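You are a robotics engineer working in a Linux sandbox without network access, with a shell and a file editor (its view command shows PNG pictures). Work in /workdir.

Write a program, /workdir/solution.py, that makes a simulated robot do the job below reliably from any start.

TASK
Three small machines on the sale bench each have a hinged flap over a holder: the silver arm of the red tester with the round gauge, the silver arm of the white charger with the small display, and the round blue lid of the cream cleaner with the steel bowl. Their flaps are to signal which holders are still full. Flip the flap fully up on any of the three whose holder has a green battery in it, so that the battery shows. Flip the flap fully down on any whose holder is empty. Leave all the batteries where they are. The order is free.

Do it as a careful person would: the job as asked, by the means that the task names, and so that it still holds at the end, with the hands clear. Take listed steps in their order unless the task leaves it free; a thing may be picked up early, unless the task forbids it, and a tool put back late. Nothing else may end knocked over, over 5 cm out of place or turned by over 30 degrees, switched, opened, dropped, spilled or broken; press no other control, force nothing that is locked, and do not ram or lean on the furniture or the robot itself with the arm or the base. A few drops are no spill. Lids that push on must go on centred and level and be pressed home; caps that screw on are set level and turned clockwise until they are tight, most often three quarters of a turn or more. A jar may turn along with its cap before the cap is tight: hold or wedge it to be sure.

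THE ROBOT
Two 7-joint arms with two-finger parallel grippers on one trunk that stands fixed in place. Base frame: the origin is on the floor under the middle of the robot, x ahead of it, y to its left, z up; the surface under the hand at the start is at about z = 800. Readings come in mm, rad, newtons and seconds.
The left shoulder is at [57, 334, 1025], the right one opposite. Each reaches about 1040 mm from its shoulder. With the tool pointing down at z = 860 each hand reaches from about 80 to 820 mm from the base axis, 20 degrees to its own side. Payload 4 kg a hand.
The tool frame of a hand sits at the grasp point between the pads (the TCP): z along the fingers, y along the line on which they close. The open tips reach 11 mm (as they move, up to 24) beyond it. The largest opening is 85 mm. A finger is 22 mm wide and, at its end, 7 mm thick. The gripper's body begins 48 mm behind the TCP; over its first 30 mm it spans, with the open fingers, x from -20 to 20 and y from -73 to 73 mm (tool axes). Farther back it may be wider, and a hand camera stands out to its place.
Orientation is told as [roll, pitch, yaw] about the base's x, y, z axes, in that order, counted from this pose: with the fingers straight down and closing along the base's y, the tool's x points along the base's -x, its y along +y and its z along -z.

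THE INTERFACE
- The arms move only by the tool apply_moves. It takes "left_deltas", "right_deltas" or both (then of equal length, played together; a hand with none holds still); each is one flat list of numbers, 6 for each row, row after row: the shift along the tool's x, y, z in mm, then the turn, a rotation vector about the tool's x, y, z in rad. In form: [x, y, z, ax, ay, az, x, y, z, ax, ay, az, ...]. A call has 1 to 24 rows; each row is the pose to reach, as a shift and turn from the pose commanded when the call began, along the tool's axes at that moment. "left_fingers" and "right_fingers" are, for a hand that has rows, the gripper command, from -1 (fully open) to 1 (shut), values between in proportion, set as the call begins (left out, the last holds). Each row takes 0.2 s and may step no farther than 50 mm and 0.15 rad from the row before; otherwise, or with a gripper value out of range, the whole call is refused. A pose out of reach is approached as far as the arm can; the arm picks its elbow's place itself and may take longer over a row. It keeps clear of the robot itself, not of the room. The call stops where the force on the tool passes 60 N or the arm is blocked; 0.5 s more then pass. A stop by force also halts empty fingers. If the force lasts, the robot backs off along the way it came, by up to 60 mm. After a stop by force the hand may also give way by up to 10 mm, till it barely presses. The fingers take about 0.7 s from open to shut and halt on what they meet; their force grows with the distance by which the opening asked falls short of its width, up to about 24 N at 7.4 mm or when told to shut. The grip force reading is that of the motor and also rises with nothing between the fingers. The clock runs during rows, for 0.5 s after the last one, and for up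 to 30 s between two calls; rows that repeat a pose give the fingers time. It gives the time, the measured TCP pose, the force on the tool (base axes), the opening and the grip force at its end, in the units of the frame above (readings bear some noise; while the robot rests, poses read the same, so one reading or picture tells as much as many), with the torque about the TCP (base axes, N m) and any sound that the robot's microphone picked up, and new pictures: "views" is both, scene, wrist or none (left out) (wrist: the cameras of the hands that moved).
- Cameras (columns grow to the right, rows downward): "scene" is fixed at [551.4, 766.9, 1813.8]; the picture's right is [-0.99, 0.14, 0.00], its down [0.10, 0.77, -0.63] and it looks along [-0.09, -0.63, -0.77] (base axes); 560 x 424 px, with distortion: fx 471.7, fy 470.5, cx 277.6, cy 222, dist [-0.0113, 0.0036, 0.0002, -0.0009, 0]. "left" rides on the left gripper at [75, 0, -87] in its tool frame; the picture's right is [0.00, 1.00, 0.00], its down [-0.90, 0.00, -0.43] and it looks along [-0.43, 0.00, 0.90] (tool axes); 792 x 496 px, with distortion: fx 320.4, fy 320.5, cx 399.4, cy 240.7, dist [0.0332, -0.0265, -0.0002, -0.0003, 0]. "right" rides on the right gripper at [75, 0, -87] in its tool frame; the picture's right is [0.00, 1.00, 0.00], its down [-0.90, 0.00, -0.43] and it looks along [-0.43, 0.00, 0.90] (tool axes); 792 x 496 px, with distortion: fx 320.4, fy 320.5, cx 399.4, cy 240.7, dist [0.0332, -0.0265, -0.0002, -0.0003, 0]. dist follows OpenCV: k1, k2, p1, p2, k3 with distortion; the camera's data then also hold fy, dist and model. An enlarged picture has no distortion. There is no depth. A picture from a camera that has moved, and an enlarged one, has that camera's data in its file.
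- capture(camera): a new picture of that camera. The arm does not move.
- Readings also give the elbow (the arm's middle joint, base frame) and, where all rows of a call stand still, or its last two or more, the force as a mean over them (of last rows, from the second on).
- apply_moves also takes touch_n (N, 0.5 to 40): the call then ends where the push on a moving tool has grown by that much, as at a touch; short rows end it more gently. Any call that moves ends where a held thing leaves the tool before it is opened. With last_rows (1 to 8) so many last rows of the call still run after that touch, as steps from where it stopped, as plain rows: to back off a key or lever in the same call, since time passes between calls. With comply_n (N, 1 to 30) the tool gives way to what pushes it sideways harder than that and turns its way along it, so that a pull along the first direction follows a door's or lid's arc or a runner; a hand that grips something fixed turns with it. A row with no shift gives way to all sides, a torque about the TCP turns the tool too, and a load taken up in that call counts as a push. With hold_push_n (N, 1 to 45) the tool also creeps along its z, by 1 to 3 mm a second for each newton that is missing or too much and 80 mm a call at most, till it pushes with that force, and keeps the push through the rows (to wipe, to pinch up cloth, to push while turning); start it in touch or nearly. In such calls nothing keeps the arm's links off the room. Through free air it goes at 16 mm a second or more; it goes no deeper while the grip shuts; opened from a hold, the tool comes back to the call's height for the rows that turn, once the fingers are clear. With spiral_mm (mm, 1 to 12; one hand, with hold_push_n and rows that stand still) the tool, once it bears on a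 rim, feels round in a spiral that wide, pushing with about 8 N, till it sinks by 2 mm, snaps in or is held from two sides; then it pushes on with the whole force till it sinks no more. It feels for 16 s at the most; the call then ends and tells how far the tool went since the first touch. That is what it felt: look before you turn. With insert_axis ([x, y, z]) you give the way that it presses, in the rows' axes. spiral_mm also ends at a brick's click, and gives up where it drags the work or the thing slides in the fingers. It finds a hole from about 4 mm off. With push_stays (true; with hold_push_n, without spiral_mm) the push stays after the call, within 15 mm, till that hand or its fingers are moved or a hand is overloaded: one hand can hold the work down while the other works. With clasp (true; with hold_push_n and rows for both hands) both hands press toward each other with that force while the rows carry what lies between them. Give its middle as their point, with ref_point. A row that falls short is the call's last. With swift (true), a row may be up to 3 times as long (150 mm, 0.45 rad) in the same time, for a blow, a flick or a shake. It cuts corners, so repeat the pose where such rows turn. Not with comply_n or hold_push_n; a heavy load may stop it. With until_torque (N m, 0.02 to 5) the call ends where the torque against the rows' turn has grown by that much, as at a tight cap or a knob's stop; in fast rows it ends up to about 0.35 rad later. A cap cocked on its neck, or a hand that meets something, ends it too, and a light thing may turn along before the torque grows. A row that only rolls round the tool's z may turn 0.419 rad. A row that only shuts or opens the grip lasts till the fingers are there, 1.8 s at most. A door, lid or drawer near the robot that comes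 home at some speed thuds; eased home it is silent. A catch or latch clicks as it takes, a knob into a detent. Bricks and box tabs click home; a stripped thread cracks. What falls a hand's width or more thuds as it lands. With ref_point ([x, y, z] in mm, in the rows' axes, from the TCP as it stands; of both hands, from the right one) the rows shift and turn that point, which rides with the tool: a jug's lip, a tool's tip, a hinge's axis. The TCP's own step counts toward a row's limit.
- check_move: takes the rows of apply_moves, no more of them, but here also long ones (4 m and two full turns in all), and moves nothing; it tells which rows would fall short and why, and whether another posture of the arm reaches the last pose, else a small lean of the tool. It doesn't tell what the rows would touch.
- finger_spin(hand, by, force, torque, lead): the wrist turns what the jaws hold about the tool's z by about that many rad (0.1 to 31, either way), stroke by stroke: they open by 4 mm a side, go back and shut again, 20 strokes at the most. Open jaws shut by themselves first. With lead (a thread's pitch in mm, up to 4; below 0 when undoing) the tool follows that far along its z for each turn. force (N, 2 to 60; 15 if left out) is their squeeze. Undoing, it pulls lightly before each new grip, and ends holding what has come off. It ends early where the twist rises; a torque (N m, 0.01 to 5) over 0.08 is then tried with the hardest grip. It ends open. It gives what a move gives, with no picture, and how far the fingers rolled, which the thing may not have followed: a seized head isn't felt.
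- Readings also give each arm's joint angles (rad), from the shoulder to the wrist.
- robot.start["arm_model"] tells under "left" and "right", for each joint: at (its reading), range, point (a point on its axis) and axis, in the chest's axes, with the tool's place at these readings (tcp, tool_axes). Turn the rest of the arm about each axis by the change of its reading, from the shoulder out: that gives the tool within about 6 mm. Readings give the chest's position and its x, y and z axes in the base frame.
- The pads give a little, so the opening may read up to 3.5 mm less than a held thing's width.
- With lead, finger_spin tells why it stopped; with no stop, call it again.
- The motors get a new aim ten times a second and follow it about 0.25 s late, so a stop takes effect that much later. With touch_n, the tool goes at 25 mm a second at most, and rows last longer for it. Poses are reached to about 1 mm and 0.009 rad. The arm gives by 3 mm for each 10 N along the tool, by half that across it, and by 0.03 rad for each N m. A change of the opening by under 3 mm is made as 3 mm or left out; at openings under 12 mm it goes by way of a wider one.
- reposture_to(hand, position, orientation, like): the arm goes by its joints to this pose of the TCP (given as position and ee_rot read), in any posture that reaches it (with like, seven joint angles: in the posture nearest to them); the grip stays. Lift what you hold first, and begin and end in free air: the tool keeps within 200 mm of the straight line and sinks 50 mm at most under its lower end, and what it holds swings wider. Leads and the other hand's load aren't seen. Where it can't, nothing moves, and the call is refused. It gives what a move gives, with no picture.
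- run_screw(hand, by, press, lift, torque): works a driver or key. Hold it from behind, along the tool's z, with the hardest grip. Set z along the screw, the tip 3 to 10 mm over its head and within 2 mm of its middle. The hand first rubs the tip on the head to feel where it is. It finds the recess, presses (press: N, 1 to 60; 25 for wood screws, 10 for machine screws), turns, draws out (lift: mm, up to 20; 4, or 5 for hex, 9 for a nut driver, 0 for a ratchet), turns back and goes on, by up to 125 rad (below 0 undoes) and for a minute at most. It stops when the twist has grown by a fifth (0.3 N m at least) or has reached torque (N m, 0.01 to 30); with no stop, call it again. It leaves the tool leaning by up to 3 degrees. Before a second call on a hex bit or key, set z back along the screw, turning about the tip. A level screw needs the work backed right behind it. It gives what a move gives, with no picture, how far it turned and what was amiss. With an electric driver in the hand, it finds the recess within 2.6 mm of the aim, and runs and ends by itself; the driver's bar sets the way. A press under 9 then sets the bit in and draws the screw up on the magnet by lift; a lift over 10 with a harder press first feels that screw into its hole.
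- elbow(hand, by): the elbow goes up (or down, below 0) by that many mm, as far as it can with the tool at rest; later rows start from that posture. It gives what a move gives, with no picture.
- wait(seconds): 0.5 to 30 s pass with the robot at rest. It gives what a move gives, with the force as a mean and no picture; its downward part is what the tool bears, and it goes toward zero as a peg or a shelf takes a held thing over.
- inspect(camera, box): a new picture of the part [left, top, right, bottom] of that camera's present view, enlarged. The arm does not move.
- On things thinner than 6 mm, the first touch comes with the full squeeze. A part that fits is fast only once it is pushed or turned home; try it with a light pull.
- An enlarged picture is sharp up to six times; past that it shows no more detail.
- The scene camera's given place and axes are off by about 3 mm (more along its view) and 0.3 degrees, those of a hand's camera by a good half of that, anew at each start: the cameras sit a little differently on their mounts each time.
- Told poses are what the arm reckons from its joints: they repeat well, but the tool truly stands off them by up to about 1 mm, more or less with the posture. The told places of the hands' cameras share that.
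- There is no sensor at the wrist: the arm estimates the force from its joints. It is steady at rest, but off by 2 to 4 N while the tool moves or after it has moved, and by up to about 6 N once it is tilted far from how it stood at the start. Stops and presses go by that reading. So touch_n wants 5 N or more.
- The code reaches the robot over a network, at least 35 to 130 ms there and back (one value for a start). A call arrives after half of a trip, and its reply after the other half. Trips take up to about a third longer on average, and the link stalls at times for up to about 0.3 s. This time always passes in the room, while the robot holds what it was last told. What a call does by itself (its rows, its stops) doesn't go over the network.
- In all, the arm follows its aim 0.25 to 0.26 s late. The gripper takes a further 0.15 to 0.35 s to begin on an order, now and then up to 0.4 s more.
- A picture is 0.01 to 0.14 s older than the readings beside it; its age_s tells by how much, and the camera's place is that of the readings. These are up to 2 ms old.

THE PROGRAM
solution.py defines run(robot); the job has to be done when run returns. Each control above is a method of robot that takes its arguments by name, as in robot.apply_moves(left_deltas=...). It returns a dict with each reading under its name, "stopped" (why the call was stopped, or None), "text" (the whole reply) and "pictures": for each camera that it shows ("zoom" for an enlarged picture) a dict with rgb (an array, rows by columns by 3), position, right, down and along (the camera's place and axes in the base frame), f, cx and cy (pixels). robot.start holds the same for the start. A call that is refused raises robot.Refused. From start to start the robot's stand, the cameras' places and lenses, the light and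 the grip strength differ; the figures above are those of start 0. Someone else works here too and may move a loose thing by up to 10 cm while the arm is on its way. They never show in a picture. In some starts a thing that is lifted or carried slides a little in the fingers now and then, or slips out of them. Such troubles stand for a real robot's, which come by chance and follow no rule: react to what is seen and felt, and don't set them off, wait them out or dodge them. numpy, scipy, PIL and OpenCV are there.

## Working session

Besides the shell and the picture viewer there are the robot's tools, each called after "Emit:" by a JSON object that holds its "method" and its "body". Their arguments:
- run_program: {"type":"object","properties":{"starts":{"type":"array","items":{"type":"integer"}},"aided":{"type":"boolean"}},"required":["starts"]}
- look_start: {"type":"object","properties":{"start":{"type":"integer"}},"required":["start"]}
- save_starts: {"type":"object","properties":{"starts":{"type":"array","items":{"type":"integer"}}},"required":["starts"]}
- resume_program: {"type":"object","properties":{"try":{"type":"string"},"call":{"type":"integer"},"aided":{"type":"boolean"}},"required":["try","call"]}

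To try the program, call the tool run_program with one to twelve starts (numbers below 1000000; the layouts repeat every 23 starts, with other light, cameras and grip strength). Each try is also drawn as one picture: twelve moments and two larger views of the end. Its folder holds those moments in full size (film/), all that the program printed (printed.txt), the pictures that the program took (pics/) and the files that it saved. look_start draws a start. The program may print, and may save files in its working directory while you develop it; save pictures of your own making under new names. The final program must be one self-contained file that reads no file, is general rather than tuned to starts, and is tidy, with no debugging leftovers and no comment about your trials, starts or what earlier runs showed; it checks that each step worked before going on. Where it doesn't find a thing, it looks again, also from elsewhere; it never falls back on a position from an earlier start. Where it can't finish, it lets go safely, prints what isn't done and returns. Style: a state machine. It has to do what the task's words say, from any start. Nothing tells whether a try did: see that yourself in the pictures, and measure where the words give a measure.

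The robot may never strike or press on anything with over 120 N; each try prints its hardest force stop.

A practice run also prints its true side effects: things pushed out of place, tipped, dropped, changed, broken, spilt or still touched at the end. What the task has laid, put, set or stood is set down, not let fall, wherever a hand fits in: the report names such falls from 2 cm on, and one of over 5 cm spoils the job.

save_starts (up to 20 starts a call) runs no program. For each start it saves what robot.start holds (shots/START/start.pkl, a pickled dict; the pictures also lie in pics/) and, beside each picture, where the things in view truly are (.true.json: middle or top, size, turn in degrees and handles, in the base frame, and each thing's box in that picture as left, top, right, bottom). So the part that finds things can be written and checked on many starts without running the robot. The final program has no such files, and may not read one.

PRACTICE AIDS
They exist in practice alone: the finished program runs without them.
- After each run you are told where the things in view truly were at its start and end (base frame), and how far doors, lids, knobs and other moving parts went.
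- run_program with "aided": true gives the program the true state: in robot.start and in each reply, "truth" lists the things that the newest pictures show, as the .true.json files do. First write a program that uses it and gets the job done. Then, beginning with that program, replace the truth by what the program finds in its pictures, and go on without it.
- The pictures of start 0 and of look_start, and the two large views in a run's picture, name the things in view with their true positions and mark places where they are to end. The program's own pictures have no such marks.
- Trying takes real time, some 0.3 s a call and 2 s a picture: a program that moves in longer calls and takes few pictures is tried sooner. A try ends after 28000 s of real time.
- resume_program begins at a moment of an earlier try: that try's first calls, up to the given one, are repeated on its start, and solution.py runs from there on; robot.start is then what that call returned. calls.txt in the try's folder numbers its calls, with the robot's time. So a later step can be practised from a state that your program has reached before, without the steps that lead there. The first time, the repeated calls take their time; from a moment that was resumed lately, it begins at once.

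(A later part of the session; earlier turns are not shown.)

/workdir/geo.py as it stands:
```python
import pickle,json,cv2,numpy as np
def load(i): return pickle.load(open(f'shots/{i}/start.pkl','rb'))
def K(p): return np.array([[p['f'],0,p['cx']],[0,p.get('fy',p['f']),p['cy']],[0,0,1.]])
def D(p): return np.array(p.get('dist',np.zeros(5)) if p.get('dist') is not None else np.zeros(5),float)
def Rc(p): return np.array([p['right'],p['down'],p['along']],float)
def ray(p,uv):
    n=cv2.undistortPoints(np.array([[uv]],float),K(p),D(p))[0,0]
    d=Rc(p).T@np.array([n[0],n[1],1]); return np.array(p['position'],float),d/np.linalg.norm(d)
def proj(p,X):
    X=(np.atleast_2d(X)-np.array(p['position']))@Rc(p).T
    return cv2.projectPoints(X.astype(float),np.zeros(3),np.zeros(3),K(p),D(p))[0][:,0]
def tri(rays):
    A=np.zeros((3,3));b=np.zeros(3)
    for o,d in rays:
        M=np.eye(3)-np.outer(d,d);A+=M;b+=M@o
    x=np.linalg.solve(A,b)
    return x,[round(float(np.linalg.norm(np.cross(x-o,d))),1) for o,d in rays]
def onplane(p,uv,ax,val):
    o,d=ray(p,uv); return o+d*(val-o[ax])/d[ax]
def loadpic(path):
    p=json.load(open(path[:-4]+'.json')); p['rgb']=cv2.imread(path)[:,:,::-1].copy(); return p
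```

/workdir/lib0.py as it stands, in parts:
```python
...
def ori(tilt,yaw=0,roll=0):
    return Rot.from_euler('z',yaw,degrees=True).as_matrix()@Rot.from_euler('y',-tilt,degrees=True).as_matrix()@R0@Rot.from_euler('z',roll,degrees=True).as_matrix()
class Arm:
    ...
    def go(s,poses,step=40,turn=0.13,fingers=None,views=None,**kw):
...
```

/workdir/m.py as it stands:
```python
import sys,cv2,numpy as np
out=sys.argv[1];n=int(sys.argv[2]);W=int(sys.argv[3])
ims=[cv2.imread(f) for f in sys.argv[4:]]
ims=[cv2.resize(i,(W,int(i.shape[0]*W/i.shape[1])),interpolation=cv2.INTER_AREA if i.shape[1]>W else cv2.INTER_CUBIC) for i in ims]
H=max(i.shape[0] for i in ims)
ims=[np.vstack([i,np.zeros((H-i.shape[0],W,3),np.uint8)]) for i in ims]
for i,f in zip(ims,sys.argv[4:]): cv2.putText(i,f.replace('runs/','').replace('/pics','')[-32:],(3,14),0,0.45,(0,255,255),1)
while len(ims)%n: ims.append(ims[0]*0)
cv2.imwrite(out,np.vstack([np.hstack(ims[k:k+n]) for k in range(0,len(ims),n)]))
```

Emit:
{"method": "run_program", "body": {"starts": [0]}}

```text
start 0: the program ran to its end; ended at 23 s after 26 calls; force stops 0; side effects: none; picture: runs/004_start0/film.png
truly, at the start (base frame, mm): battery tester contact arm middle [696.0, 220.0, 930.0], turned to 100.0 degrees (shut 0.0, open 100.0); jewelry cleaner lid middle [815.0, -180.0, 975.0], turned to 100.0 degrees (shut 0.0, open 100.0); charger contact arm middle [717.0, 20.0, 910.0], turned to 4.1 degrees (shut 0.0, open 100.0); daylight light bulb middle [485.0, 570.0, 869.0], turned 90.0 degrees; porch light bulb middle [485.0, 650.0, 869.0], turned 90.0 degrees; flashlight battery middle [454.0, 4.0, 834.0], turned -95.0 degrees; rhinestone brooch middle [467.0, -168.0, 809.0], turned -86.0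 degrees; rhinestone brooch middle [468.0, -100.0, 809.0], turned -86.0 degrees; rhinestone brooch middle [469.0, -232.0, 809.0], turned -97.0 degrees; brooch box middle [495.0, -170.0, 810.0], turned -90.0 degrees; frosted light bulb middle [485.0, 730.0, 869.0], turned 90.0 degrees; flashlight battery middle [452.0, 74.0, 834.0], turned -84.0 degrees; rechargeable battery middle [515.0, 60.0, 834.0], turned 90.0 degrees; ceramic cat figurine middle [475.0, 410.0, 851.0], turned -90.0 degrees; bulb holder block middle [485.0, 650.0, 820.0], turned -90.0 degrees; battery box middle [485.0, 70.0, 812.0], turned -90.0 degrees
truly, at the end (base frame, mm): battery tester contact arm middle [696.0, 220.0, 930.0], turned to 100.0 degrees (shut 0.0, open 100.0); jewelry cleaner lid middle [815.0, -180.0, 975.0], turned to 100.0 degrees (shut 0.0, open 100.0); charger contact arm middle [717.0, 20.0, 910.0], turned to 4.1 degrees (shut 0.0, open 100.0); rechargeable battery middle [710.0, 20.0, 874.0], turned 90.0 degrees; ceramic duck figurine middle [803.0, -78.0, 1354.0], turned -96.0 degrees; ceramic rabbit figurine middle [790.0, 29.0, 1383.0], turned -91.0 degrees; battery charger middle [705.0, 50.0, 851.0], turned -90.0 degrees; battery charger plug middle [947.0, 100.0, 1000.0], turned -90.0 degrees; jewelry cleaner plug middle [947.0, -180.0, 1000.0], turned -90.0 degrees; jewelry cleaner middle [726.0, -180.0, 850.0], turned -90.0 degrees; ceramic owl figurine middle [792.0, 142.0, 1371.0], turned -84.0 degrees; jewelry cleaner start button middle [637.0, -225.0, 827.0], slid to -0.0 (shut 0.0, open 4.0); rechargeable battery middle [515.0, 60.0, 834.0], turned 90.0 degrees; battery charger cord middle [887.0, 100.0, 845.0]; jewelry cleaner cord middle [904.0,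 -177.0, 850.0]; flashlight battery middle [454.0, 4.0, 834.0], turned -95.0 degrees
truly, parts that move: battery tester contact arm turns from 0 (shut) to 100 (open) degrees: 100 at the start, 100 to 100 on the way, 100 at the end; jewelry cleaner lid turns from 0 (shut) to 100 (open) degrees: 100 at the start, 100 to 100 on the way, 100 at the end; charger contact arm turns from 0 (shut) to 100 (open) degrees: 4.1 at the start, 4.1 to 4.1 on the way, 4.1 at the end; jewelry cleaner start button slides from 0 (shut) to 4 (open) mm: -0 at the start, -0 to -0 on the way, -0 at the end; gauge needle turns from 0 (shut) to 120 (open) degrees: -0 at the start, -0 to -0 on the way, -0 at the end; tag press lever turns from 0 (shut) to 38 (open) degrees: -0 at the start, -0 to -0 on the way, -0 at the end; battery test button slides from 0 (shut) to 4 (open) mm: -0 at the start, -0 to -0 on the way, -0 at the end; bulb test button slides from 0 (shut) to 4 (open) mm: -0 at the start, -0 to -0 on the way, -0 at the end
; it has an f, cx and cy of its own (420, 560, 3)
right t 2.2 at [ 620.4 -181.1 1120.9] err [ 0.4 -1.1  0.9] 0.1 F [-1.4, 1.4, 0.5] open 85.2 q [0.358, 0.29, 0.014, 1.405, 0.201, 0.96, 2.723] None
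[263, 29, 534, 346] 1.58 times; it has an f, cx and cy of its own (498, 792, 3)
[530, 19, 773, 200] 2.62 times; it has an f, cx and cy of its own (498, 792, 3)
right t 4.8 at [ 660.7   19.5 1059.4] err [ 0.7 -0.5 -0.6] 0.3 F [-2.6, 0.9, 0.3] open 85.2 q [0.733, 0.604, 0.082, 1.152, 0.41, 0.93, 2.29] None
[340, 0, 575, 205] 2.46 times; it has an f, cx and cy of its own (498, 792, 3)
[0, 0, 792, 496] 0.90 times; it has an f, cx and cy of its own (498, 792, 3)
right t 7.0 at [ 559.7   20.6 1029.6] err [-0.3  0.6 -0.4] 0.2 F [-2.6, -0.6, 1.9] open 85.2 q [1.405, 0.496, 0.7, 1.751, 0.721, 0.485, 1.717] None
[353, 24, 526, 227] 2.48 times; it has an f, cx and cy of its own (498, 792, 3)
[562, 0, 792, 277] 1.68 times; it has an f, cx and cy of its own (498, 792, 3)
[0, 34, 308, 376] 1.39 times; it has an f, cx and cy of its own (498, 792, 3)
right t 9.5 at [ 720.   -59.9 1080.1] err [0.  0.1 0.1] 0.2 F [-2.1, 0.2, 0.0] open 85.2 q [0.101, 0.784, -0.723, 0.812, 0.524, 1.241, 3.06] None
[415, 0, 659, 236] 2.11 times; it has an f, cx and cy of its own (498, 792, 3)
[576, 47, 792, 323] 1.74 times; it has an f, cx and cy of its own (498, 792, 3)
right t 12.1 at [ 400.2 -200.1 1160.1] err [ 0.2 -0.1  0.1] 0.3 F [-0.8, 0.5, -0.6] open 85.2 q [-0.222, 0.173, -0.721, 1.347, 0.113, 1.66, 2.655] None
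left t 15.0 at [ 549.5  400.7 1150.5] err [-0.5  0.7  0.5] 0.2 F [1.1, 0.2, 0.3] open 85.2 q [-0.206, 0.18, -0.021, 1.386, -0.066, 1.232, -2.944] None
left t 17.2 at [ 620.4  219.  1079.1] err [ 0.4 -1.  -0.9] 0.5 F [-0.4, 0.9, -0.8] open 85.2 q [0.948, 0.377, 0.974, 1.569, -0.346, 0.846, -3.072] None
[318, 0, 626, 260] 1.93 times; it has an f, cx and cy of its own (498, 792, 3)
[60, 40, 308, 234] 2.54 times; it has an f, cx and cy of its own (498, 792, 3)
left t 20.2 at [ 699.3  119.6 1080.7] err [-0.7 -0.4  0.7] 0.4 F [0.6, 0.4, -0.1] open 85.2 q [0.73, 1.014, 1.672, 0.709, -1.279, 1.782, -3.06] None
[463, 0, 762, 218] 2.18 times; it has an f, cx and cy of its own (498, 792, 3)
[182, 29, 392, 224] 2.58 times; it has an f, cx and cy of its own (498, 792, 3)
left t 22.7 at [ 691.2  -39.  1099.8] err [ 1.2  1.  -0.2] 0.3 F [-1.8, 2.3, -0.6] open 85.2 q [1.072, 0.995, 1.677, 1.052, -1.438, 1.415, -2.562] None
[70, 0, 423, 350] 1.41 times; it has an f, cx and cy of its own (498, 792, 3)
```

```bash
cd /workdir; ls runs/004_start0/pics/*zoom.png | xargs -n1 basename | tr '\n' ' '; P=runs/004_start0/pics; Z=($(ls $P/*zoom.png)); python3 m.py v/a.png 3 560 ${Z[@]:0:3};  python3 m.py v/b.png 2 792 ${Z[3]} ${Z[5]} ${Z[7]} ${Z[8]} ${Z[10]} ${Z[12]} ${Z[14]} ${Z[16]}
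```

```text
001_zoom.png 002_zoom.png 003_zoom.png 005_zoom.png 006_zoom.png 008_zoom.png 009_zoom.png 012_zoom.png 013_zoom.png 014_zoom.png 016_zoom.png 017_zoom.png 023_zoom.png 024_zoom.png 026_zoom.png 027_zoom.png 030_zoom.png 
```

View /workdir/v/a.png

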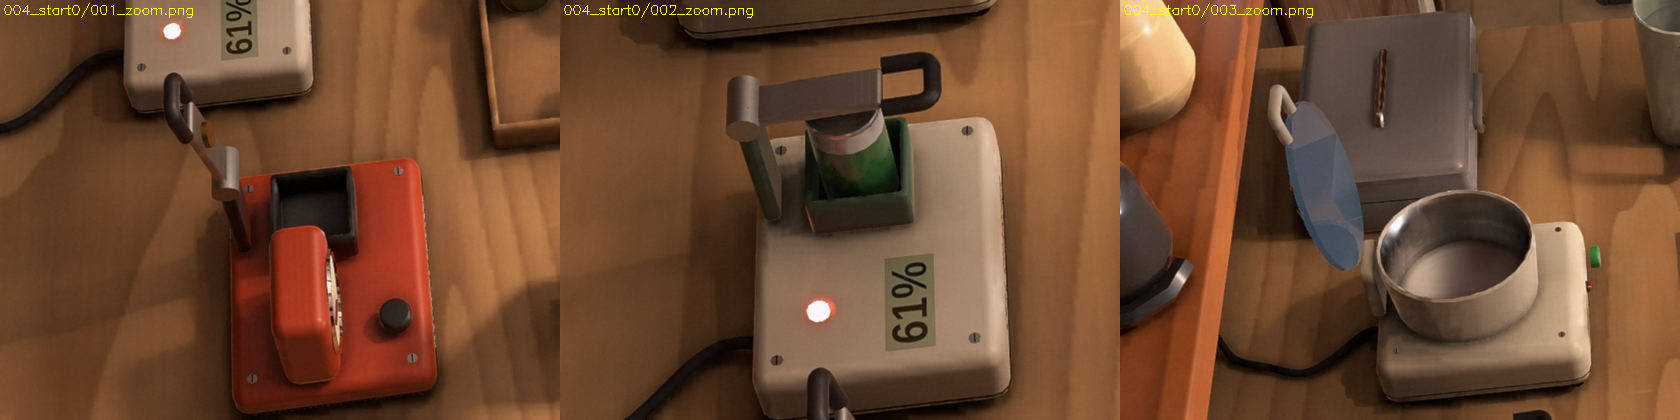

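View /workdir/v/b.png

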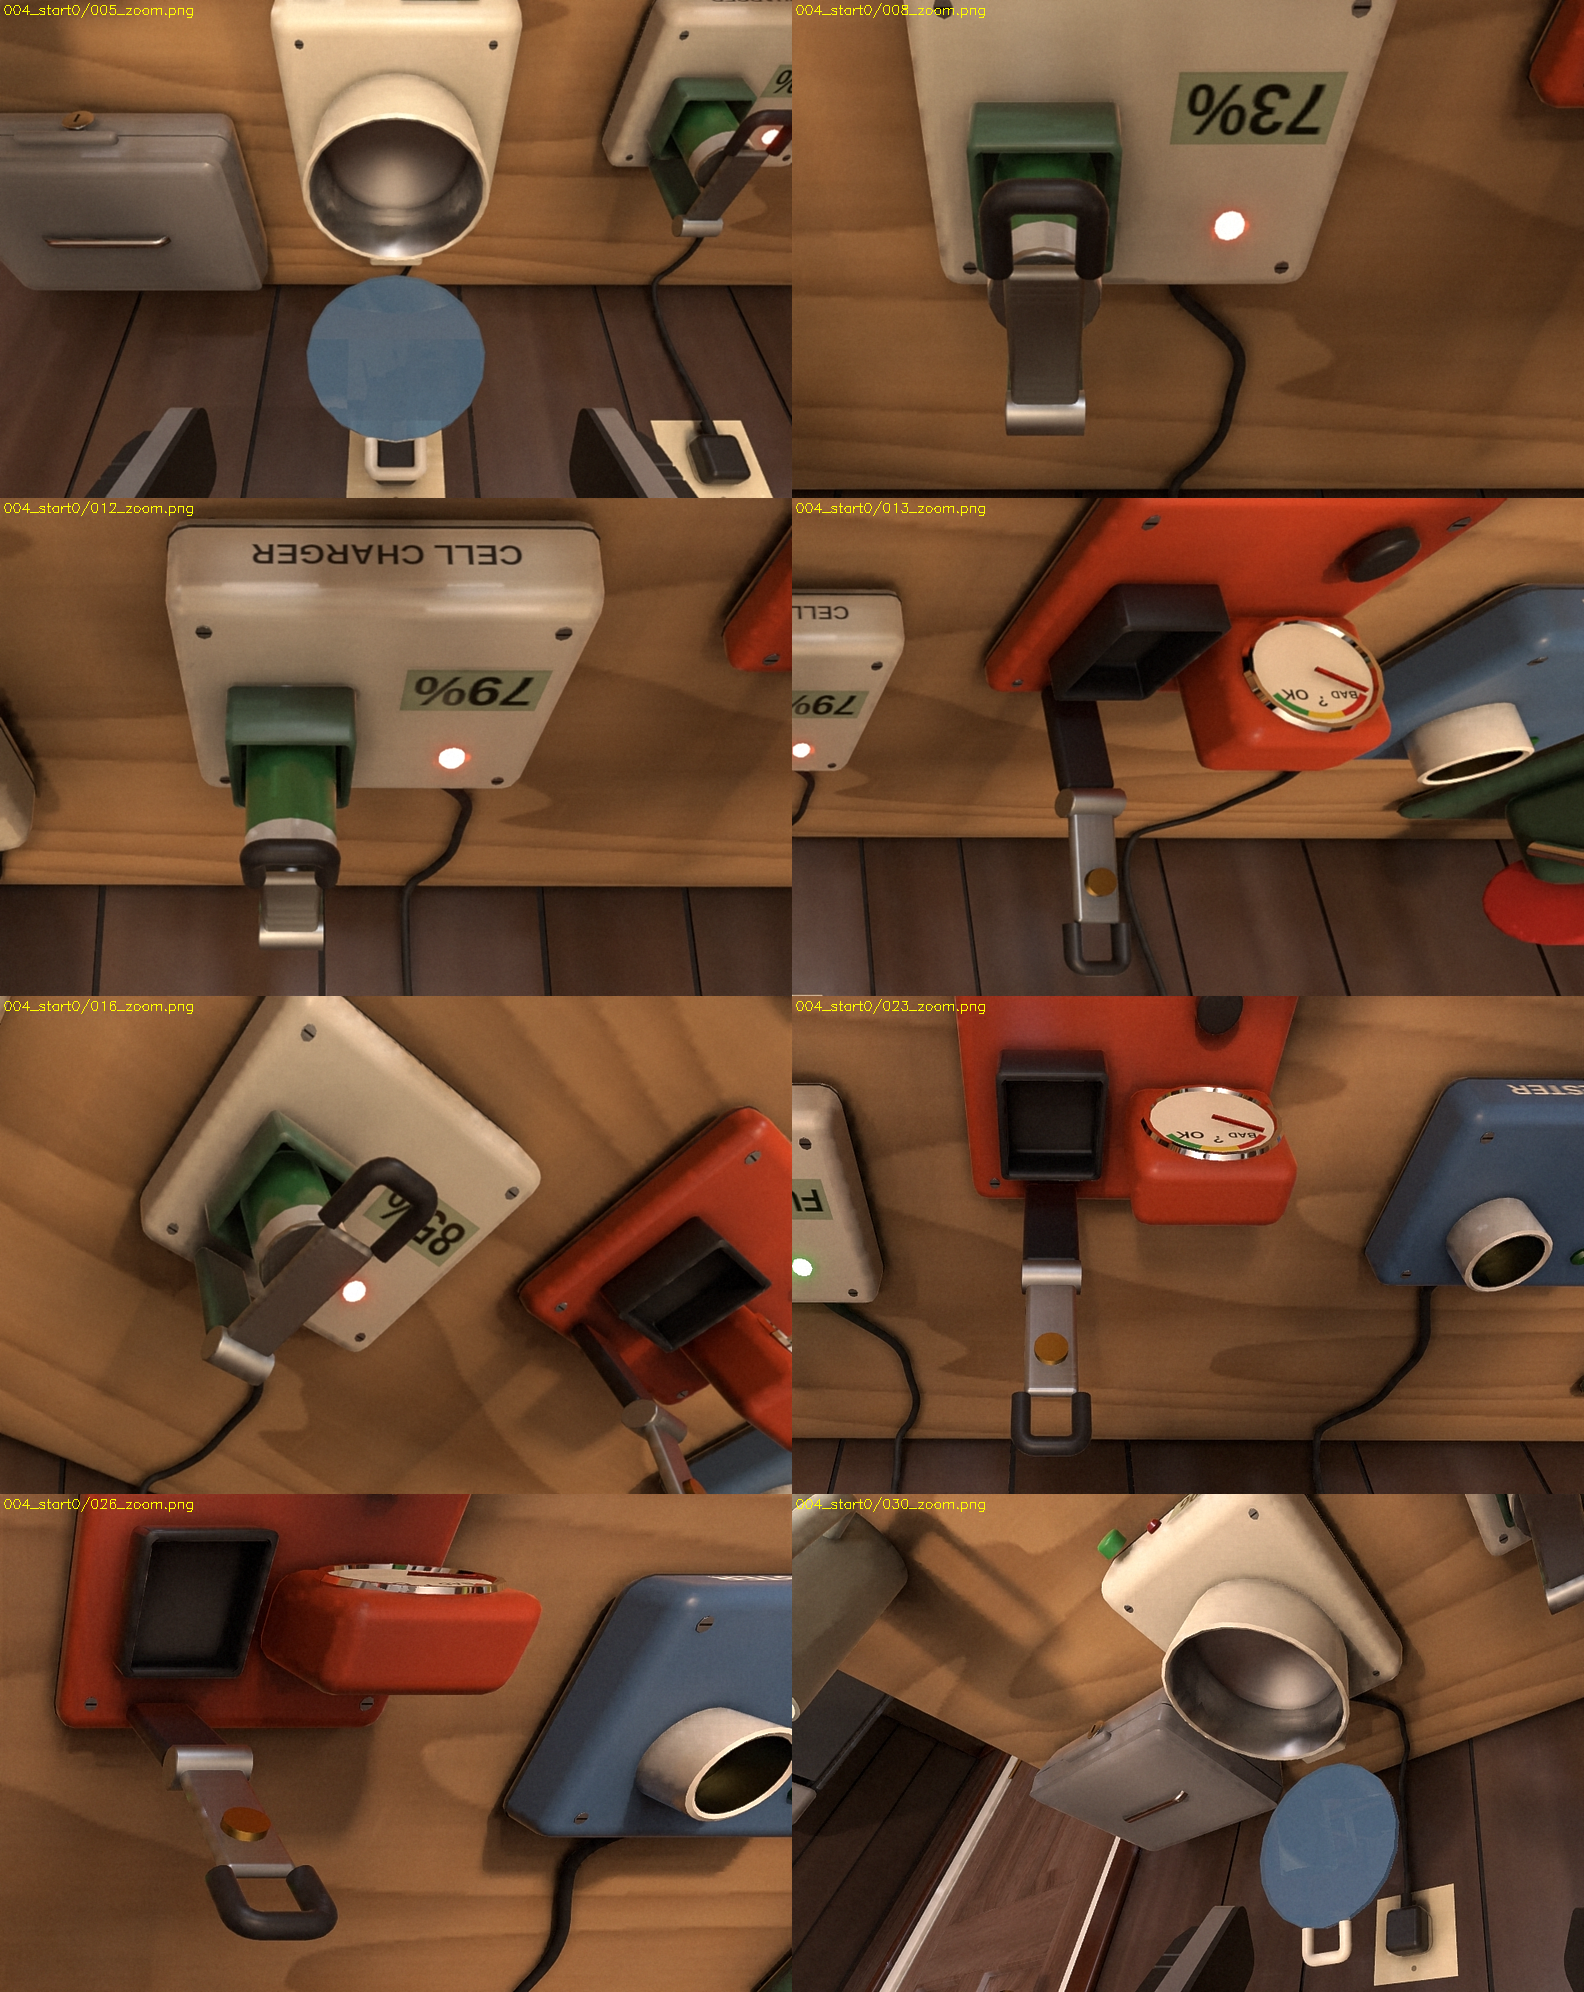

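```bash
cd /workdir; cat > t1.py <<'E'
from geo import *
np.set_printoptions(precision=1,suppress=True)
P=lambda n:loadpic(f'runs/004_start0/pics/{n:03d}_zoom.png')
off={5:(0,0),8:(792,0),12:(0,498),13:(792,498),16:(0,996),23:(792,996),26:(0,1494),30:(792,1494),1:(0,0),2:(560,0),3:(1120,0)}
def T(name,**k):
    r=[ray(P(int(n[1:])),np.array(uv,float)-off[int(n[1:])]) for n,uv in k.items()]
    print(name,*tri(r))
T('c screw f-',p12=(203,632),p16=(308,1032),p2=(967,130))
T('c screw f+',p12=(564,633),p16=(512,1192),p8=(1361,8),p2=(974,337))
T('c screw b-',p12=(225,779),p16=(173,1228),p8=(970,267),p2=(781,150))
T('c screw b+',p12=(497,780),p16=(360,1337),p8=(1281,267),p2=(776,359))
T('c led',p12=(451,758),p16=(354,1291),p8=(1229,225),p2=(818,311))
T('c disp f-',p12=(407,671),p8=(1179,72),p2=(934,254))
T('c disp b+',p12=(538,710),p8=(1329,144),p2=(885,351))
T('c socket top f-',p12=(228,742),p8=(968,148),p16=(283,1137))
T('c socket top f+',p12=(354,742),p8=(1121,148),p2=(914,192))
T('c socket bot f-',p12=(228,687),p8=(975,102),p16=(273,1110))
T('c hinge',p12=(291,938),p8=(1045,417),p16=(238,1355),p2=(743,104))
T('c bar',p12=(291,851),p8=(1044,192),p16=(405,1182),p2=(934,80))
T('t screw b-',p13=(1018,682),p16=(560,1307),p23=(994,1183),p26=(90,1703),p1=(249,189))
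T('t screw f-',p13=(1151,522),p16=(753,1157),p1=(398,171))
T('t screw f+',p13=(1459,524),p1=(412,358))
T('t screw b+',p26=(366,1703),p16=(683,1394),p1=(252,379))
T('t hinge',p13=(1091,803),p23=(1052,1275),p26=(208,1765),p1=(226,174))
T('t brass',p13=(1101,883),p23=(1051,1350),p26=(246,1826),p1=(208,134))
T('t bar',p13=(1098,968),p23=(1051,1445),p26=(281,1926))
T('t gauge',p13=(1315,674),p23=(1212,1120),p26=(413,1575))
T('t sock top f-',p13=(1128,628),p23=(997,1069),p26=(146,1533))
T('t sock top f+',p13=(1230,628),p23=(1109,1069),p26=(279,1533),p1=(356,234))
T('t sock top b-',p13=(1053,697),p23=(1000,1179),p26=(128,1676),p1=(271,169))
T('t sock top b+',p13=(1139,697),p23=(1101,1179),p26=(241,1676))
T('t gaugebox top b+',p13=(1350,769),p23=(1280,1224),p26=(508,1693))
T('t gaugebox top b-',p13=(1203,769),p23=(1135,1224),p26=(333,1693))
T('t button',p13=(1386,556),p1=(395,312))
T('l screw f-',p5=(299,45),p30=(1129,1609),p3=(1558,229))
T('l screw f+',p5=(493,45),p30=(1253,1514),p3=(1561,334))
T('l screw b+',p30=(1375,1673),p3=(1396,351))
T('l bar',p5=(396,477),p30=(1326,1961))
T('l lid',p5=(396,355),p30=(1329,1843))
T('l bowl',p5=(396,185),p30=(1255,1688))
T('l btn',p30=(1109,1542),p3=(1596,257))
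p=P(23)
for nm,uv in dict(a=(1011,1420),b=(1092,1420),c=(1030,1420),d=(1073,1420),tip=(1051,1455),tipin=(1051,1436),root=(1051,1393),a1=(1027,1380),a2=(1076,1380),h1=(1022,1275),h2=(1082,1275)).items():
    o,d=ray(p,np.array(uv,float)-off[23]);n=np.array([np.sin(np.radians(100)),0,np.cos(np.radians(100))]);pv=np.array([691,220,896])
    X=o+d*((pv-o)@n)/(d@n)-pv;print(nm,X[1],np.hypot(X[0],X[2]))
p=P(5)
for nm,uv in dict(a=(364,460),b=(428,460),c=(376,460),tip=(396,483),tipin=(396,470),rim=(396,441),rim0=(396,276),l=(307,355),r=(485,355)).items():
    o,d=ray(p,np.array(uv,float));pv=np.array([802,-180,903])
    X=o+d*((pv-o)@n)/(d@n)-pv;print(nm,X[1],np.hypot(X[0],X[2]))
for uv in [(303,185),(490,185),(396,111),(396,262),(309,185)]: print(onplane(p,uv,2,900))
E
python3 t1.py
```

```text
c screw f- [661.4  -9.2 840.8] [0.6, 0.6, 0.6]
c screw f+ [661.3 107.2 840.9] [0.6, 0.8, 0.4, 0.6]
c screw b- [747.3  -9.1 840.6] [0.4, 0.6, 0.3, 0.5]
c screw b+ [747.4 107.  840.8] [0.6, 0.9, 0.3, 0.6]
c led [729.5  84.1 841.4] [0.3, 0.9, 0.3, 0.6]
c disp f- [677.8  59.5 841.5] [0.3, 0.3, 0.5]
c disp b+ [699.3 110.2 842.1] [0.8, 0.3, 0.6]
c socket top f- [688.5  -2.5 862.6] [0.3, 0.8, 0.7]
c socket top f+ [683.9  41.6 865.9] [0.5, 1.8, 1.5]
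c socket bot f- [688.1  -2.6 839.9] [0.5, 0.8, 0.4]
c hinge [750.   18.9 911.1] [0.8, 0.3, 1.0, 0.3]
c bar [667.3  19.4 914.4] [0.7, 0.4, 1.3, 1.0]
t screw b- [687.7 192.  828.3] [0.5, 1.3, 0.8, 1.0, 1.8]
t screw f- [601.2 191.3 829. ] [0.4, 0.9, 0.7]
t screw f+ [600.7 307.1 829.5] [0.3, 0.3]
t screw b+ [687.8 307.4 829. ] [1.1, 0.6, 1.5]
t hinge [689.6 220.6 897.2] [0.5, 0.9, 0.9, 0.7]
t brass [693.  220.1 938.9] [0.3, 0.6, 1.4, 1.2]
t bar [705.7 220.1 977.8] [0.7, 1.0, 0.7]
t gauge [639.3 286.  863.5] [0.1, 0.6, 0.6]
t sock top f- [627.5 198.9 850.4] [1.0, 1.6, 1.5]
t sock top f+ [626.6 242.1 851.8] [1.3, 2.0, 2.4, 2.0]
t sock top b- [670.8 197.  853.1] [2.5, 0.8, 3.0, 2.5]
t sock top b+ [674.8 244.3 846.5] [1.2, 0.3, 1.0]
t gaugebox top b+ [665.6 316.3 893.9] [4.4, 1.5, 3.4]
t gaugebox top b- [667.7 256.8 892.1] [0.7, 1.5, 1.6]
t button [606.9 283.7 838.2] [0.4, 0.4]
l screw f- [ 663.1 -237.7  849.8] [0.8, 2.4, 2.2]
l screw f+ [ 662.8 -123.2  850.8] [1.1, 1.9, 1.4]
l screw b+ [ 785.4 -121.3  853.6] [0.6, 0.6]
l bar [ 830.3 -180.6 1050.9] [0.6, 0.6]
l lid [ 821.6 -180.6  965.1] [0.4, 0.4]
l bowl [ 731.3 -180.5  889.5] [0.7, 0.7]
l btn [ 633.6 -206.4  848.3] [0.1, 0.1]
a -15.234068970711178 71.31895186972316
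b 16.612769808560188 71.32943853196576
c -7.769116952883792 71.32140996080746
d 9.137226956161072 71.32697695348644
tip 0.40690667182232687 86.50182683744204
tipin 0.4489955330048474 78.36265628494563
root 0.5488874189992146 59.04550029461762
a1 -9.152317811905675 52.947928734539275
a2 10.724569098919602 52.94385091860779
h1 -11.966995916936412 1.328848067324472
h2 14.584712724019681 1.3762193005592402
a -21.144303181647587 140.92538243437514
b 19.900123630830393 140.92845268163467
c -13.449625518262735 140.92595801953593
tip -0.6155495653749767 155.20356279729435
tipin -0.6202769248971265 147.19884073283052
rim -0.6311860758532362 128.72664267946948
rim0 -0.7046856528093883 4.27160966747916
l -63.01883906393357 68.39990920837643
r 61.720128568036785 68.36860720856087
[ 723.6 -239.5  900. ]
[ 723.5 -121.2  900. ]
[ 673.  -180.7  900. ]
[ 795.1 -180.7  900. ]
[ 723.6 -235.7  900. ]
```

```bash
cd /workdir; cat lib0.py > solution.py; cat >> solution.py <<'E'
def ang(r,name):
    return [t['now'] for t in r.get('truth',[]) if t['name']==name]
def flip(A,name,piv,rad,width,a0,a1,roll):
    piv=np.array(piv,float)
    def pose(a,back=0):
        Q=ori(20+25*a/100,0,roll)
        return piv+rad*np.array([-np.cos(np.radians(a)),0,np.sin(np.radians(a))])-Q[:,2]*(12+back),Q
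    pre=1-2*(width+26)/85
    A.go([pose(a0,90)],fingers=pre)
    r=A.go([pose(a0)],step=15,touch_n=12,views='both')
    r=A.go([pose(a0)]*4,fingers=1,views='both');print(ang(r,name),r[A.side+'_finger_force'])
    for b0,b1 in zip(np.linspace(a0,a1,5),np.linspace(a0,a1,5)[1:]):
        r=A.go([pose(a) for a in np.linspace(b0,b1,8)[1:]],views='scene');print(b1,ang(r,name),r[A.side+'_wrist_torque'],[l for l in r['text'].split('\n') if 'ound' in l or 'hear' in l])
    r=A.go([pose(a1)]*4,fingers=pre,views='scene');print(ang(r,name))
    r=A.go([pose(a1,90)],step=20,views='both');print(ang(r,name))
def run(robot):
    R=Arm(robot,'right');L=Arm(robot,'left')
    T={t['name']:t for t in robot.start['truth']}
    R.go([(R.p,ori(0,0,90)),(R.p,ori(0,0,180))]);L.go([(L.p,ori(0,0,-90)),(L.p,ori(0,0,180))])
    R.go([([520,-180,1120],ori(55,0,180))],views='both')
    n='jewelry cleaner lid';flip(R,n,T[n]['pivot'],146,41,100,0,180)
    R.go([([560,-100,1100],ori(45,0,180))],views='wrist')
    n='charger contact arm';flip(R,n,T[n]['pivot'],75,32,4.1,100,180)
    R.go([([400,-200,1150],ori(20,0,180))])
    L.go([([520,250,1120],ori(50,0,180))],views='wrist')
    n='battery tester contact arm';flip(L,n,T[n]['pivot'],75,32,100,0,180)
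    L.go([([520,250,1120],ori(50,0,180))],views='both')
E
```

```text
(no output)
```

Emit:
{"method": "run_program", "body": {"starts": [0], "aided": true}}

```text
start 0: the program crashed; ended at 10 s after 4 calls; force stops 0; side effects: none; picture: runs/005_start0/film.png
truly, at the start (base frame, mm): battery tester contact arm middle [696.0, 220.0, 930.0], turned to 100.0 degrees (shut 0.0, open 100.0); jewelry cleaner lid middle [815.0, -180.0, 975.0], turned to 100.0 degrees (shut 0.0, open 100.0); charger contact arm middle [717.0, 20.0, 910.0], turned to 4.1 degrees (shut 0.0, open 100.0); daylight light bulb middle [485.0, 570.0, 869.0], turned 90.0 degrees; porch light bulb middle [485.0, 650.0, 869.0], turned 90.0 degrees; flashlight battery middle [454.0, 4.0, 834.0], turned -95.0 degrees; rhinestone brooch middle [467.0, -168.0, 809.0], turned -86.0 degrees; rhinestone brooch middle [468.0, -100.0, 809.0], turned -86.0 degrees; rhinestone brooch middle [469.0, -232.0, 809.0], turned -97.0 degrees; brooch box middle [495.0, -170.0, 810.0], turned -90.0 degrees; frosted light bulb middle [485.0, 730.0, 869.0], turned 90.0 degrees; flashlight battery middle [452.0, 74.0, 834.0], turned -84.0 degrees; rechargeable battery middle [515.0, 60.0, 834.0], turned 90.0 degrees; ceramic cat figurine middle [475.0, 410.0, 851.0], turned -90.0 degrees; bulb holder block middle [485.0, 650.0, 820.0], turned -90.0 degrees; battery box middle [485.0, 70.0, 812.0], turned -90.0 degrees
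truly, at the end (base frame, mm): battery tester contact arm middle [696.0, 220.0, 930.0], turned to 100.0 degrees (shut 0.0, open 100.0); jewelry cleaner lid middle [815.0, -180.0, 975.0], turned to 100.0 degrees (shut 0.0, open 100.0); charger contact arm middle [717.0, 20.0, 910.0], turned to 4.1 degrees (shut 0.0, open 100.0); daylight light bulb middle [485.0, 570.0, 869.0], turned 90.0 degrees; porch light bulb middle [485.0, 650.0, 869.0], turned 90.0 degrees; flashlight battery middle [454.0, 4.0, 834.0], turned -95.0 degrees; rhinestone brooch middle [467.0, -168.0, 809.0], turned -86.0 degrees; rhinestone brooch middle [468.0, -100.0, 809.0], turned -86.0 degrees; rhinestone brooch middle [469.0, -232.0, 809.0], turned -97.0 degrees; brooch box middle [495.0, -170.0, 810.0], turned -90.0 degrees; frosted light bulb middle [485.0, 730.0, 869.0], turned 90.0 degrees; flashlight battery middle [452.0, 74.0, 834.0], turned -84.0 degrees; rechargeable battery middle [515.0, 60.0, 834.0], turned 90.0 degrees; ceramic cat figurine middle [475.0, 410.0, 851.0], turned -90.0 degrees; bulb holder block middle [485.0, 650.0, 820.0], turned -90.0 degrees; battery box middle [485.0, 70.0, 812.0], turned -90.0 degrees
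truly, parts that move: battery tester contact arm turns from 0 (shut) to 100 (open) degrees: 100 at the start, 100 to 100 on the way, 100 at the end; jewelry cleaner lid turns from 0 (shut) to 100 (open) degrees: 100 at the start, 100 to 100 on the way, 100 at the end; charger contact arm turns from 0 (shut) to 100 (open) degrees: 4.1 at the start, 4.1 to 4.1 on the way, 4.1 at the end
right t 6.3 at [ 351.1 -135.6 1160. ] err [ 0.  -0.4  0.1] 0.1 F [-2.2, 0.4, 0.1] open 85.2 q [0.649, 0.086, 0.075, 1.405, -0.009, 1.651, -0.576] None
Traceback (most recent call last):
  File "solution.py", line 63, in run
    R.go([(R.p,ori(0,0,90)),(R.p,ori(0,0,180))]);L.go([(L.p,ori(0,0,-90)),(L.p,ori(0,0,180))])
                                                 ~~~~^^^^^^^^^^^^^^^^^^^^^^^^^^^^^^^^^^^^^^^^^
  File "solution.py", line 31, in go
    s.take(s.robot.apply_moves(**a))
           ~~~~~~~~~~~~~~~~~~~^^^^^
Refused: row 1 steps farther than a row can; nothing moved
```

```bash
cd /workdir; sed -i 's/ori(0,0,-90)/ori(0,0,90)/' solution.py
```

```text
(no output)
```

Emit:
{"method": "run_program", "body": {"starts": [0], "aided": true}}

```text
start 0: the program ran to its end; ended at 85 s after 36 calls; force stops 0; side effects: none; picture: runs/006_start0/film.png
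truly, at the start (base frame, mm): battery tester contact arm middle [696.0, 220.0, 930.0], turned to 100.0 degrees (shut 0.0, open 100.0); jewelry cleaner lid middle [815.0, -180.0, 975.0], turned to 100.0 degrees (shut 0.0, open 100.0); charger contact arm middle [717.0, 20.0, 910.0], turned to 4.1 degrees (shut 0.0, open 100.0); daylight light bulb middle [485.0, 570.0, 869.0], turned 90.0 degrees; porch light bulb middle [485.0, 650.0, 869.0], turned 90.0 degrees; flashlight battery middle [454.0, 4.0, 834.0], turned -95.0 degrees; rhinestone brooch middle [467.0, -168.0, 809.0], turned -86.0 degrees; rhinestone brooch middle [468.0, -100.0, 809.0], turned -86.0 degrees; rhinestone brooch middle [469.0, -232.0, 809.0], turned -97.0 degrees; brooch box middle [495.0, -170.0, 810.0], turned -90.0 degrees; frosted light bulb middle [485.0, 730.0, 869.0], turned 90.0 degrees; flashlight battery middle [452.0, 74.0, 834.0], turned -84.0 degrees; rechargeable battery middle [515.0, 60.0, 834.0], turned 90.0 degrees; ceramic cat figurine middle [475.0, 410.0, 851.0], turned -90.0 degrees; bulb holder block middle [485.0, 650.0, 820.0], turned -90.0 degrees; battery box middle [485.0, 70.0, 812.0], turned -90.0 degrees
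truly, at the end (base frame, mm): battery tester contact arm middle [642.0, 215.0, 896.0], turned to -0.0 degrees (shut 0.0, open 100.0); jewelry cleaner lid middle [717.0, -180.0, 904.0], turned to -0.0 degrees (shut 0.0, open 100.0); charger contact arm middle [771.0, 21.0, 942.0], turned to 100.0 degrees (shut 0.0, open 100.0); jade vase middle [475.0, 280.0, 875.0], turned -90.0 degrees; gauge needle middle [632.0, 292.0, 867.0], turned to -0.0 degrees (shut 0.0, open 120.0); battery test button middle [602.0, 286.0, 835.0], slid to -0.0 (shut 0.0, open 4.0); flashlight battery middle [454.0, 144.0, 834.0], turned -87.0 degrees; battery tester middle [633.0, 247.0, 847.0], turned -97.0 degrees; ceramic cat figurine middle [475.0, 410.0, 851.0], turned -90.0 degrees; flashlight battery middle [452.0, 74.0, 834.0], turned -84.0 degrees; rechargeable battery middle [515.0, 60.0, 834.0], turned 90.0 degrees; rhinestone brooch middle [467.0, -168.0, 809.0], turned -86.0 degrees; rhinestone brooch middle [469.0, -232.0, 809.0], turned -97.0 degrees; brooch box middle [495.0, -170.0, 810.0], turned -90.0 degrees; ceramic cat figurine middle [789.0, 254.0, 1371.0], turned -83.0 degrees; battery box middle [485.0, 70.0, 812.0], turned -90.0 degrees
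truly, parts that move: battery tester contact arm turns from 0 (shut) to 100 (open) degrees: 100 at the start, -0 to 100 on the way, -0 at the end; jewelry cleaner lid turns from 0 (shut) to 100 (open) degrees: 100 at the start, -0 to 100 on the way, -0 at the end; charger contact arm turns from 0 (shut) to 100 (open) degrees: 4.1 at the start, 4.1 to 100 on the way, 100 at the end; jewelry cleaner start button slides from 0 (shut) to 4 (open) mm: -0 at the start, -0 to -0 on the way, -0 at the end; cash box lid turns from 0 (shut) to 105 (open) degrees: -0 at the start, -0 to -0 on the way, -0 at the end; battery test button slides from 0 (shut) to 4 (open) mm: -0 at the start, -0 to -0 on the way, -0 at the end; bulb test button slides from 0 (shut) to 4 (open) mm: -0 at the start, -0 to -0 on the way, -0 at the end; gauge needle turns from 0 (shut) to 120 (open) degrees: -0 at the start, -0 to -0 on the way, -0 at the end
0 q [0.67, 0.782, 0.08, 1.155, 0.646, 0.641, -1.049] None
100.0 [100.0] [-0.05, -0.1, -0.02] []
right t 54.4 at [756.5  19.7 989.3] err [ 1.  -0.3 -1. ] 0.2 F [-3.3, 0.1, 1.4] open 57.9 q [0.674, 0.789, 0.089, 1.152, 0.653, 0.639, -1.052] None
[100.0]
right t 56.1 at [ 691.5   20.6 1054. ] err [-0.4  0.6  0. ] 0.5 F [-2.8, -0.2, 1.0] open 58.5 q [0.752, 0.607, 0.094, 1.279, 0.656, 0.716, -1.07] None
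[100.0]
right t 59.5 at [ 401.1 -199.  1150.8] err [1.1 1.  0.8] 0.4 F [-1.5, -0.4, 0.2] open 58.5 q [0.504, -0.105, -0.002, 1.679, 0.178, 1.267, -0.541] None
left t 62.2 at [ 520.8  250.3 1119.4] err [ 0.8  0.3 -0.6] 0.4 F [-0.3, 2.5, -0.7] open 85.2 q [-0.773, -0.192, -0.916, 2.075, 0.033, 0.323, -0.236] None
left t 65.7 at [ 632.2  219.8 1043.3] err [ 0.3 -0.2  1.3] 0.3 F [-1.4, 1.3, 0.5] open 58.5 q [-2.377, -0.311, -2.464, 1.873, -0.262, 0.251, 0.042] None
left t 69.9 at [695.3 220.4 978.1] err [-0.2  0.4 -0.2] 0.3 F [-0.8, 0.0, -0.7] open 58.5 q [-2.655, -0.497, -2.735, 1.792, -0.396, 0.12, 0.168] None
left t 71.3 at [695.3 219.9 978. ] err [-0.2 -0.1 -0.3] 0.2 F [-2.9, 0.7, -1.0] open 32.1 q [-2.66, -0.496, -2.74, 1.792, -0.394, 0.117, 0.175] None
[100.0] 23.7
left t 73.3 at [664.5 219.3 977.8] err [ 0.4 -0.7 -0. ] 0.3 F [2.4, -1.2, -3.2] open 32.1 q [-2.585, -0.464, -2.646, 1.784, -0.37, 0.281, 0.141] None
75.0 [72.4] [-0.05, 0.22, -0.15] []
left t 75.2 at [637.  219.8 964.4] err [ 0.7 -0.2  0.8] 0.3 F [1.9, -2.9, -1.1] open 31.5 q [-2.553, -0.461, -2.601, 1.773, -0.368, 0.414, 0.133] None
50.0 [45.8] [-0.12, 0.2, -0.09] []
left t 76.6 at [624.3 220.5 951.8] err [ 6.6  0.5 13.3] 2.9 F [1.2, 0.2, -1.5] open 0.0 q [-2.557, -0.475, -2.595, 1.763, -0.368, 0.48, 0.131] stopped in row 4 (left hand): the held thing left the tool; the commanded pose is now the measured one
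25.0 [28.3] [-0.21, 0.24, -0.08] []
left t 78.6 at [613.4 219.8 922.6] err [ 1.5 -0.2 15.3] 0.6 F [-5.7, 2.7, 24.4] open 0.0 q [-2.573, -0.559, -2.56, 1.674, -0.433, 0.661, 0.187] None
0.0 [-0.0] [-0.33, 0.46, -0.15] ['heard: click']
left t 80.0 at [613.8 219.9 897.7] err [ 1.9 -0.1 -9.6] 0.6 F [3.4, 0.5, 4.4] open 78.0 q [-2.578, -0.602, -2.571, 1.688, -0.454, 0.627, 0.202] None
[-0.0]
left t 81.5 at [577.9 220.5 986.4] err [-3.2  0.5 -5.4] 0.5 F [-1.5, 1.0, -0.2] open 58.5 q [-2.461, -0.426, -2.459, 1.663, -0.325, 0.813, 0.093] None
[-0.0]
left t 84.5 at [ 520.   250.1 1118.9] err [ 0.   0.1 -1.1] 0.3 F [-0.8, -0.5, -1.8] open 58.5 q [-2.065, 0.14, -2.423, 2.086, 0.862, 0.443, -0.976] None
```

```bash
cd /workdir; cut -c1-130 runs/006_start0/printed.txt | head -42
```

```text
right t 6.3 at [ 351.2 -135.3 1159.9] err [ 0.1 -0.1  0. ] 0.1 F [-2.3, 0.1, 0.1] open 85.2 q [0.649, 0.086, 0.075, 1.403, -0.009,
left t 12.6 at [ 307.4  577.5 1194.1] err [-0.2  0.1  0.3] 0.4 F [0.0, 0.8, -0.5] open 85.2 q [-0.747, 0.099, 0.052, 1.279, -0.009
right t 15.1 at [ 519.8 -180.4 1120.7] err [-0.2 -0.4  0.7] 0.3 F [-3.8, 2.0, 1.5] open 85.2 q [0.567, -0.051, -0.058, 2.103, 1.16
right t 16.8 at [ 755.9 -179.6 1119.5] err [0.7 0.4 0.6] 0.4 F [-1.1, -0.4, -0.3] open 67.2 q [0.194, 0.483, -0.182, 1.288, 0.51, 
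right t 21.0 at [ 818.2 -179.9 1055.2] err [-0.7  0.1 -0.1] 0.4 F [-1.9, 0.8, 1.8] open 67.2 q [0.19, 0.663, -0.15, 1.182, 0.529, 
right t 23.1 at [ 818.8 -180.5 1055.3] err [-0.1 -0.5  0. ] 0.3 F [-1.4, -1.3, 1.1] open 39.6 q [0.19, 0.665, -0.148, 1.18, 0.525,
[100.0] 23.9
right t 25.2 at [ 757.4 -180.4 1052.7] err [ 0.7 -0.4 -0.7] 0.0 F [1.5, -3.4, -0.1] open 39.3 q [0.18, 0.571, -0.188, 1.286, 0.471
75.0 [72.5] [0.23, 0.32, 0.08] []
right t 27.2 at [ 702.2 -181.1 1025.8] err [ 0.5 -1.1  0.8] 0.3 F [2.7, -3.0, -4.5] open 39.3 q [0.175, 0.515, -0.208, 1.41, 0.431
50.0 [47.0] [-0.02, -0.22, 0.22] []
right t 29.1 at [ 665.3 -178.9  976.2] err [0.9 1.1 0.7] 0.4 F [4.1, -2.2, -0.3] open 39.3 q [0.155, 0.534, -0.25, 1.499, 0.433, 0
25.0 [21.5] [0.0, -0.12, 0.4] []
right t 31.1 at [ 653.1 -178.1  926.8] err [ 1.2  1.9 12.5] 1.0 F [2.3, -1.5, 12.9] open 39.3 q [0.14, 0.611, -0.262, 1.499, 0.396
0.0 [-0.0] [-0.22, 0.02, 0.34] ['heard: thud']
right t 32.5 at [ 647.6 -181.   902. ] err [ -4.3  -1.  -12.3] 1.2 F [-1.8, 1.2, 2.0] open 67.2 q [0.14, 0.646, -0.255, 1.511, 0.3
[-0.0]
right t 34.2 at [ 621.5 -180.3  998.7] err [ 0.4 -0.3 -0.1] 0.4 F [-0.5, -0.8, -1.2] open 67.5 q [0.126, 0.483, -0.295, 1.463, 0.3
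[-0.0]
right t 36.4 at [ 560.1 -101.6 1099. ] err [ 0.1 -1.6 -1. ] 0.3 F [-3.8, -0.4, 0.9] open 67.5 q [0.632, 0.173, -0.051, 1.794, 0.79
right t 38.0 at [ 639.7   20.4 1009.5] err [0.1 0.4 0.9] 0.2 F [-3.4, -0.1, 0.4] open 58.5 q [0.557, 0.724, -0.187, 0.993, 0.384, 
right t 42.9 at [672.2  21.3 925.6] err [0.3 1.3 1. ] 0.4 F [-2.5, -0.2, -0.2] open 58.5 q [0.536, 0.841, -0.164, 1.038, 0.396, 0.
right t 44.3 at [672.   19.8 924.7] err [ 0.1 -0.2  0.1] 0.5 F [-2.2, -0.2, -0.6] open 31.5 q [0.534, 0.841, -0.164, 1.04, 0.4, 0.
[4.1] 23.5
right t 47.0 at [679.2  19.8 953.8] err [-0.2 -0.2 -0.2] 0.1 F [-1.2, -0.6, 0.2] open 31.5 q [0.576, 0.778, -0.113, 1.108, 0.454, 
28.075000000000003 [33.0] [-0.11, -0.06, 0.29] []
right t 49.0 at [694.5  19.9 974.8] err [-3.8 -0.1 -2.4] 0.7 F [-0.9, 0.3, -0.1] open 0.0 q [0.607, 0.752, -0.066, 1.133, 0.506, 0
52.050000000000004 [60.6] [0.01, -0.04, 0.12] []
right t 50.9 at [726.1  20.  990. ] err [ 0.8  0.  -0.1] 0.2 F [-2.0, -1.4, 0.9] open 0.0 q [0.639, 0.759, 0.002, 1.133, 0.578, 0.
76.025 [87.8] [-0.16, 0.14, 0.21] []
right t 52.9 at [753.7  20.2 991.2] err [-1.8  0.2  0.9] 0.3 F [-5.3, -0.6, 2.3] open 0.0 q [0.67, 0.782, 0.08, 1.155, 0.646, 0.64
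100.0 [100.0] [-0.05, -0.1, -0.02] []
right t 54.4 at [756.5  19.7 989.3] err [ 1.  -0.3 -1. ] 0.2 F [-3.3, 0.1, 1.4] open 57.9 q [0.674, 0.789, 0.089, 1.152, 0.653, 0.
[100.0]
right t 56.1 at [ 691.5   20.6 1054. ] err [-0.4  0.6  0. ] 0.5 F [-2.8, -0.2, 1.0] open 58.5 q [0.752, 0.607, 0.094, 1.279, 0.656
[100.0]
right t 59.5 at [ 401.1 -199.  1150.8] err [1.1 1.  0.8] 0.4 F [-1.5, -0.4, 0.2] open 58.5 q [0.504, -0.105, -0.002, 1.679, 0.178,
left t 62.2 at [ 520.8  250.3 1119.4] err [ 0.8  0.3 -0.6] 0.4 F [-0.3, 2.5, -0.7] open 85.2 q [-0.773, -0.192, -0.916, 2.075, 0.0
left t 65.7 at [ 632.2  219.8 1043.3] err [ 0.3 -0.2  1.3] 0.3 F [-1.4, 1.3, 0.5] open 58.5 q [-2.377, -0.311, -2.464, 1.873, -0.2
left t 69.9 at [695.3 220.4 978.1] err [-0.2  0.4 -0.2] 0.3 F [-0.8, 0.0, -0.7] open 58.5 q [-2.655, -0.497, -2.735, 1.792, -0.396
left t 71.3 at [695.3 219.9 978. ] err [-0.2 -0.1 -0.3] 0.2 F [-2.9, 0.7, -1.0] open 32.1 q [-2.66, -0.496, -2.74, 1.792, -0.394, 
[100.0] 23.7
```

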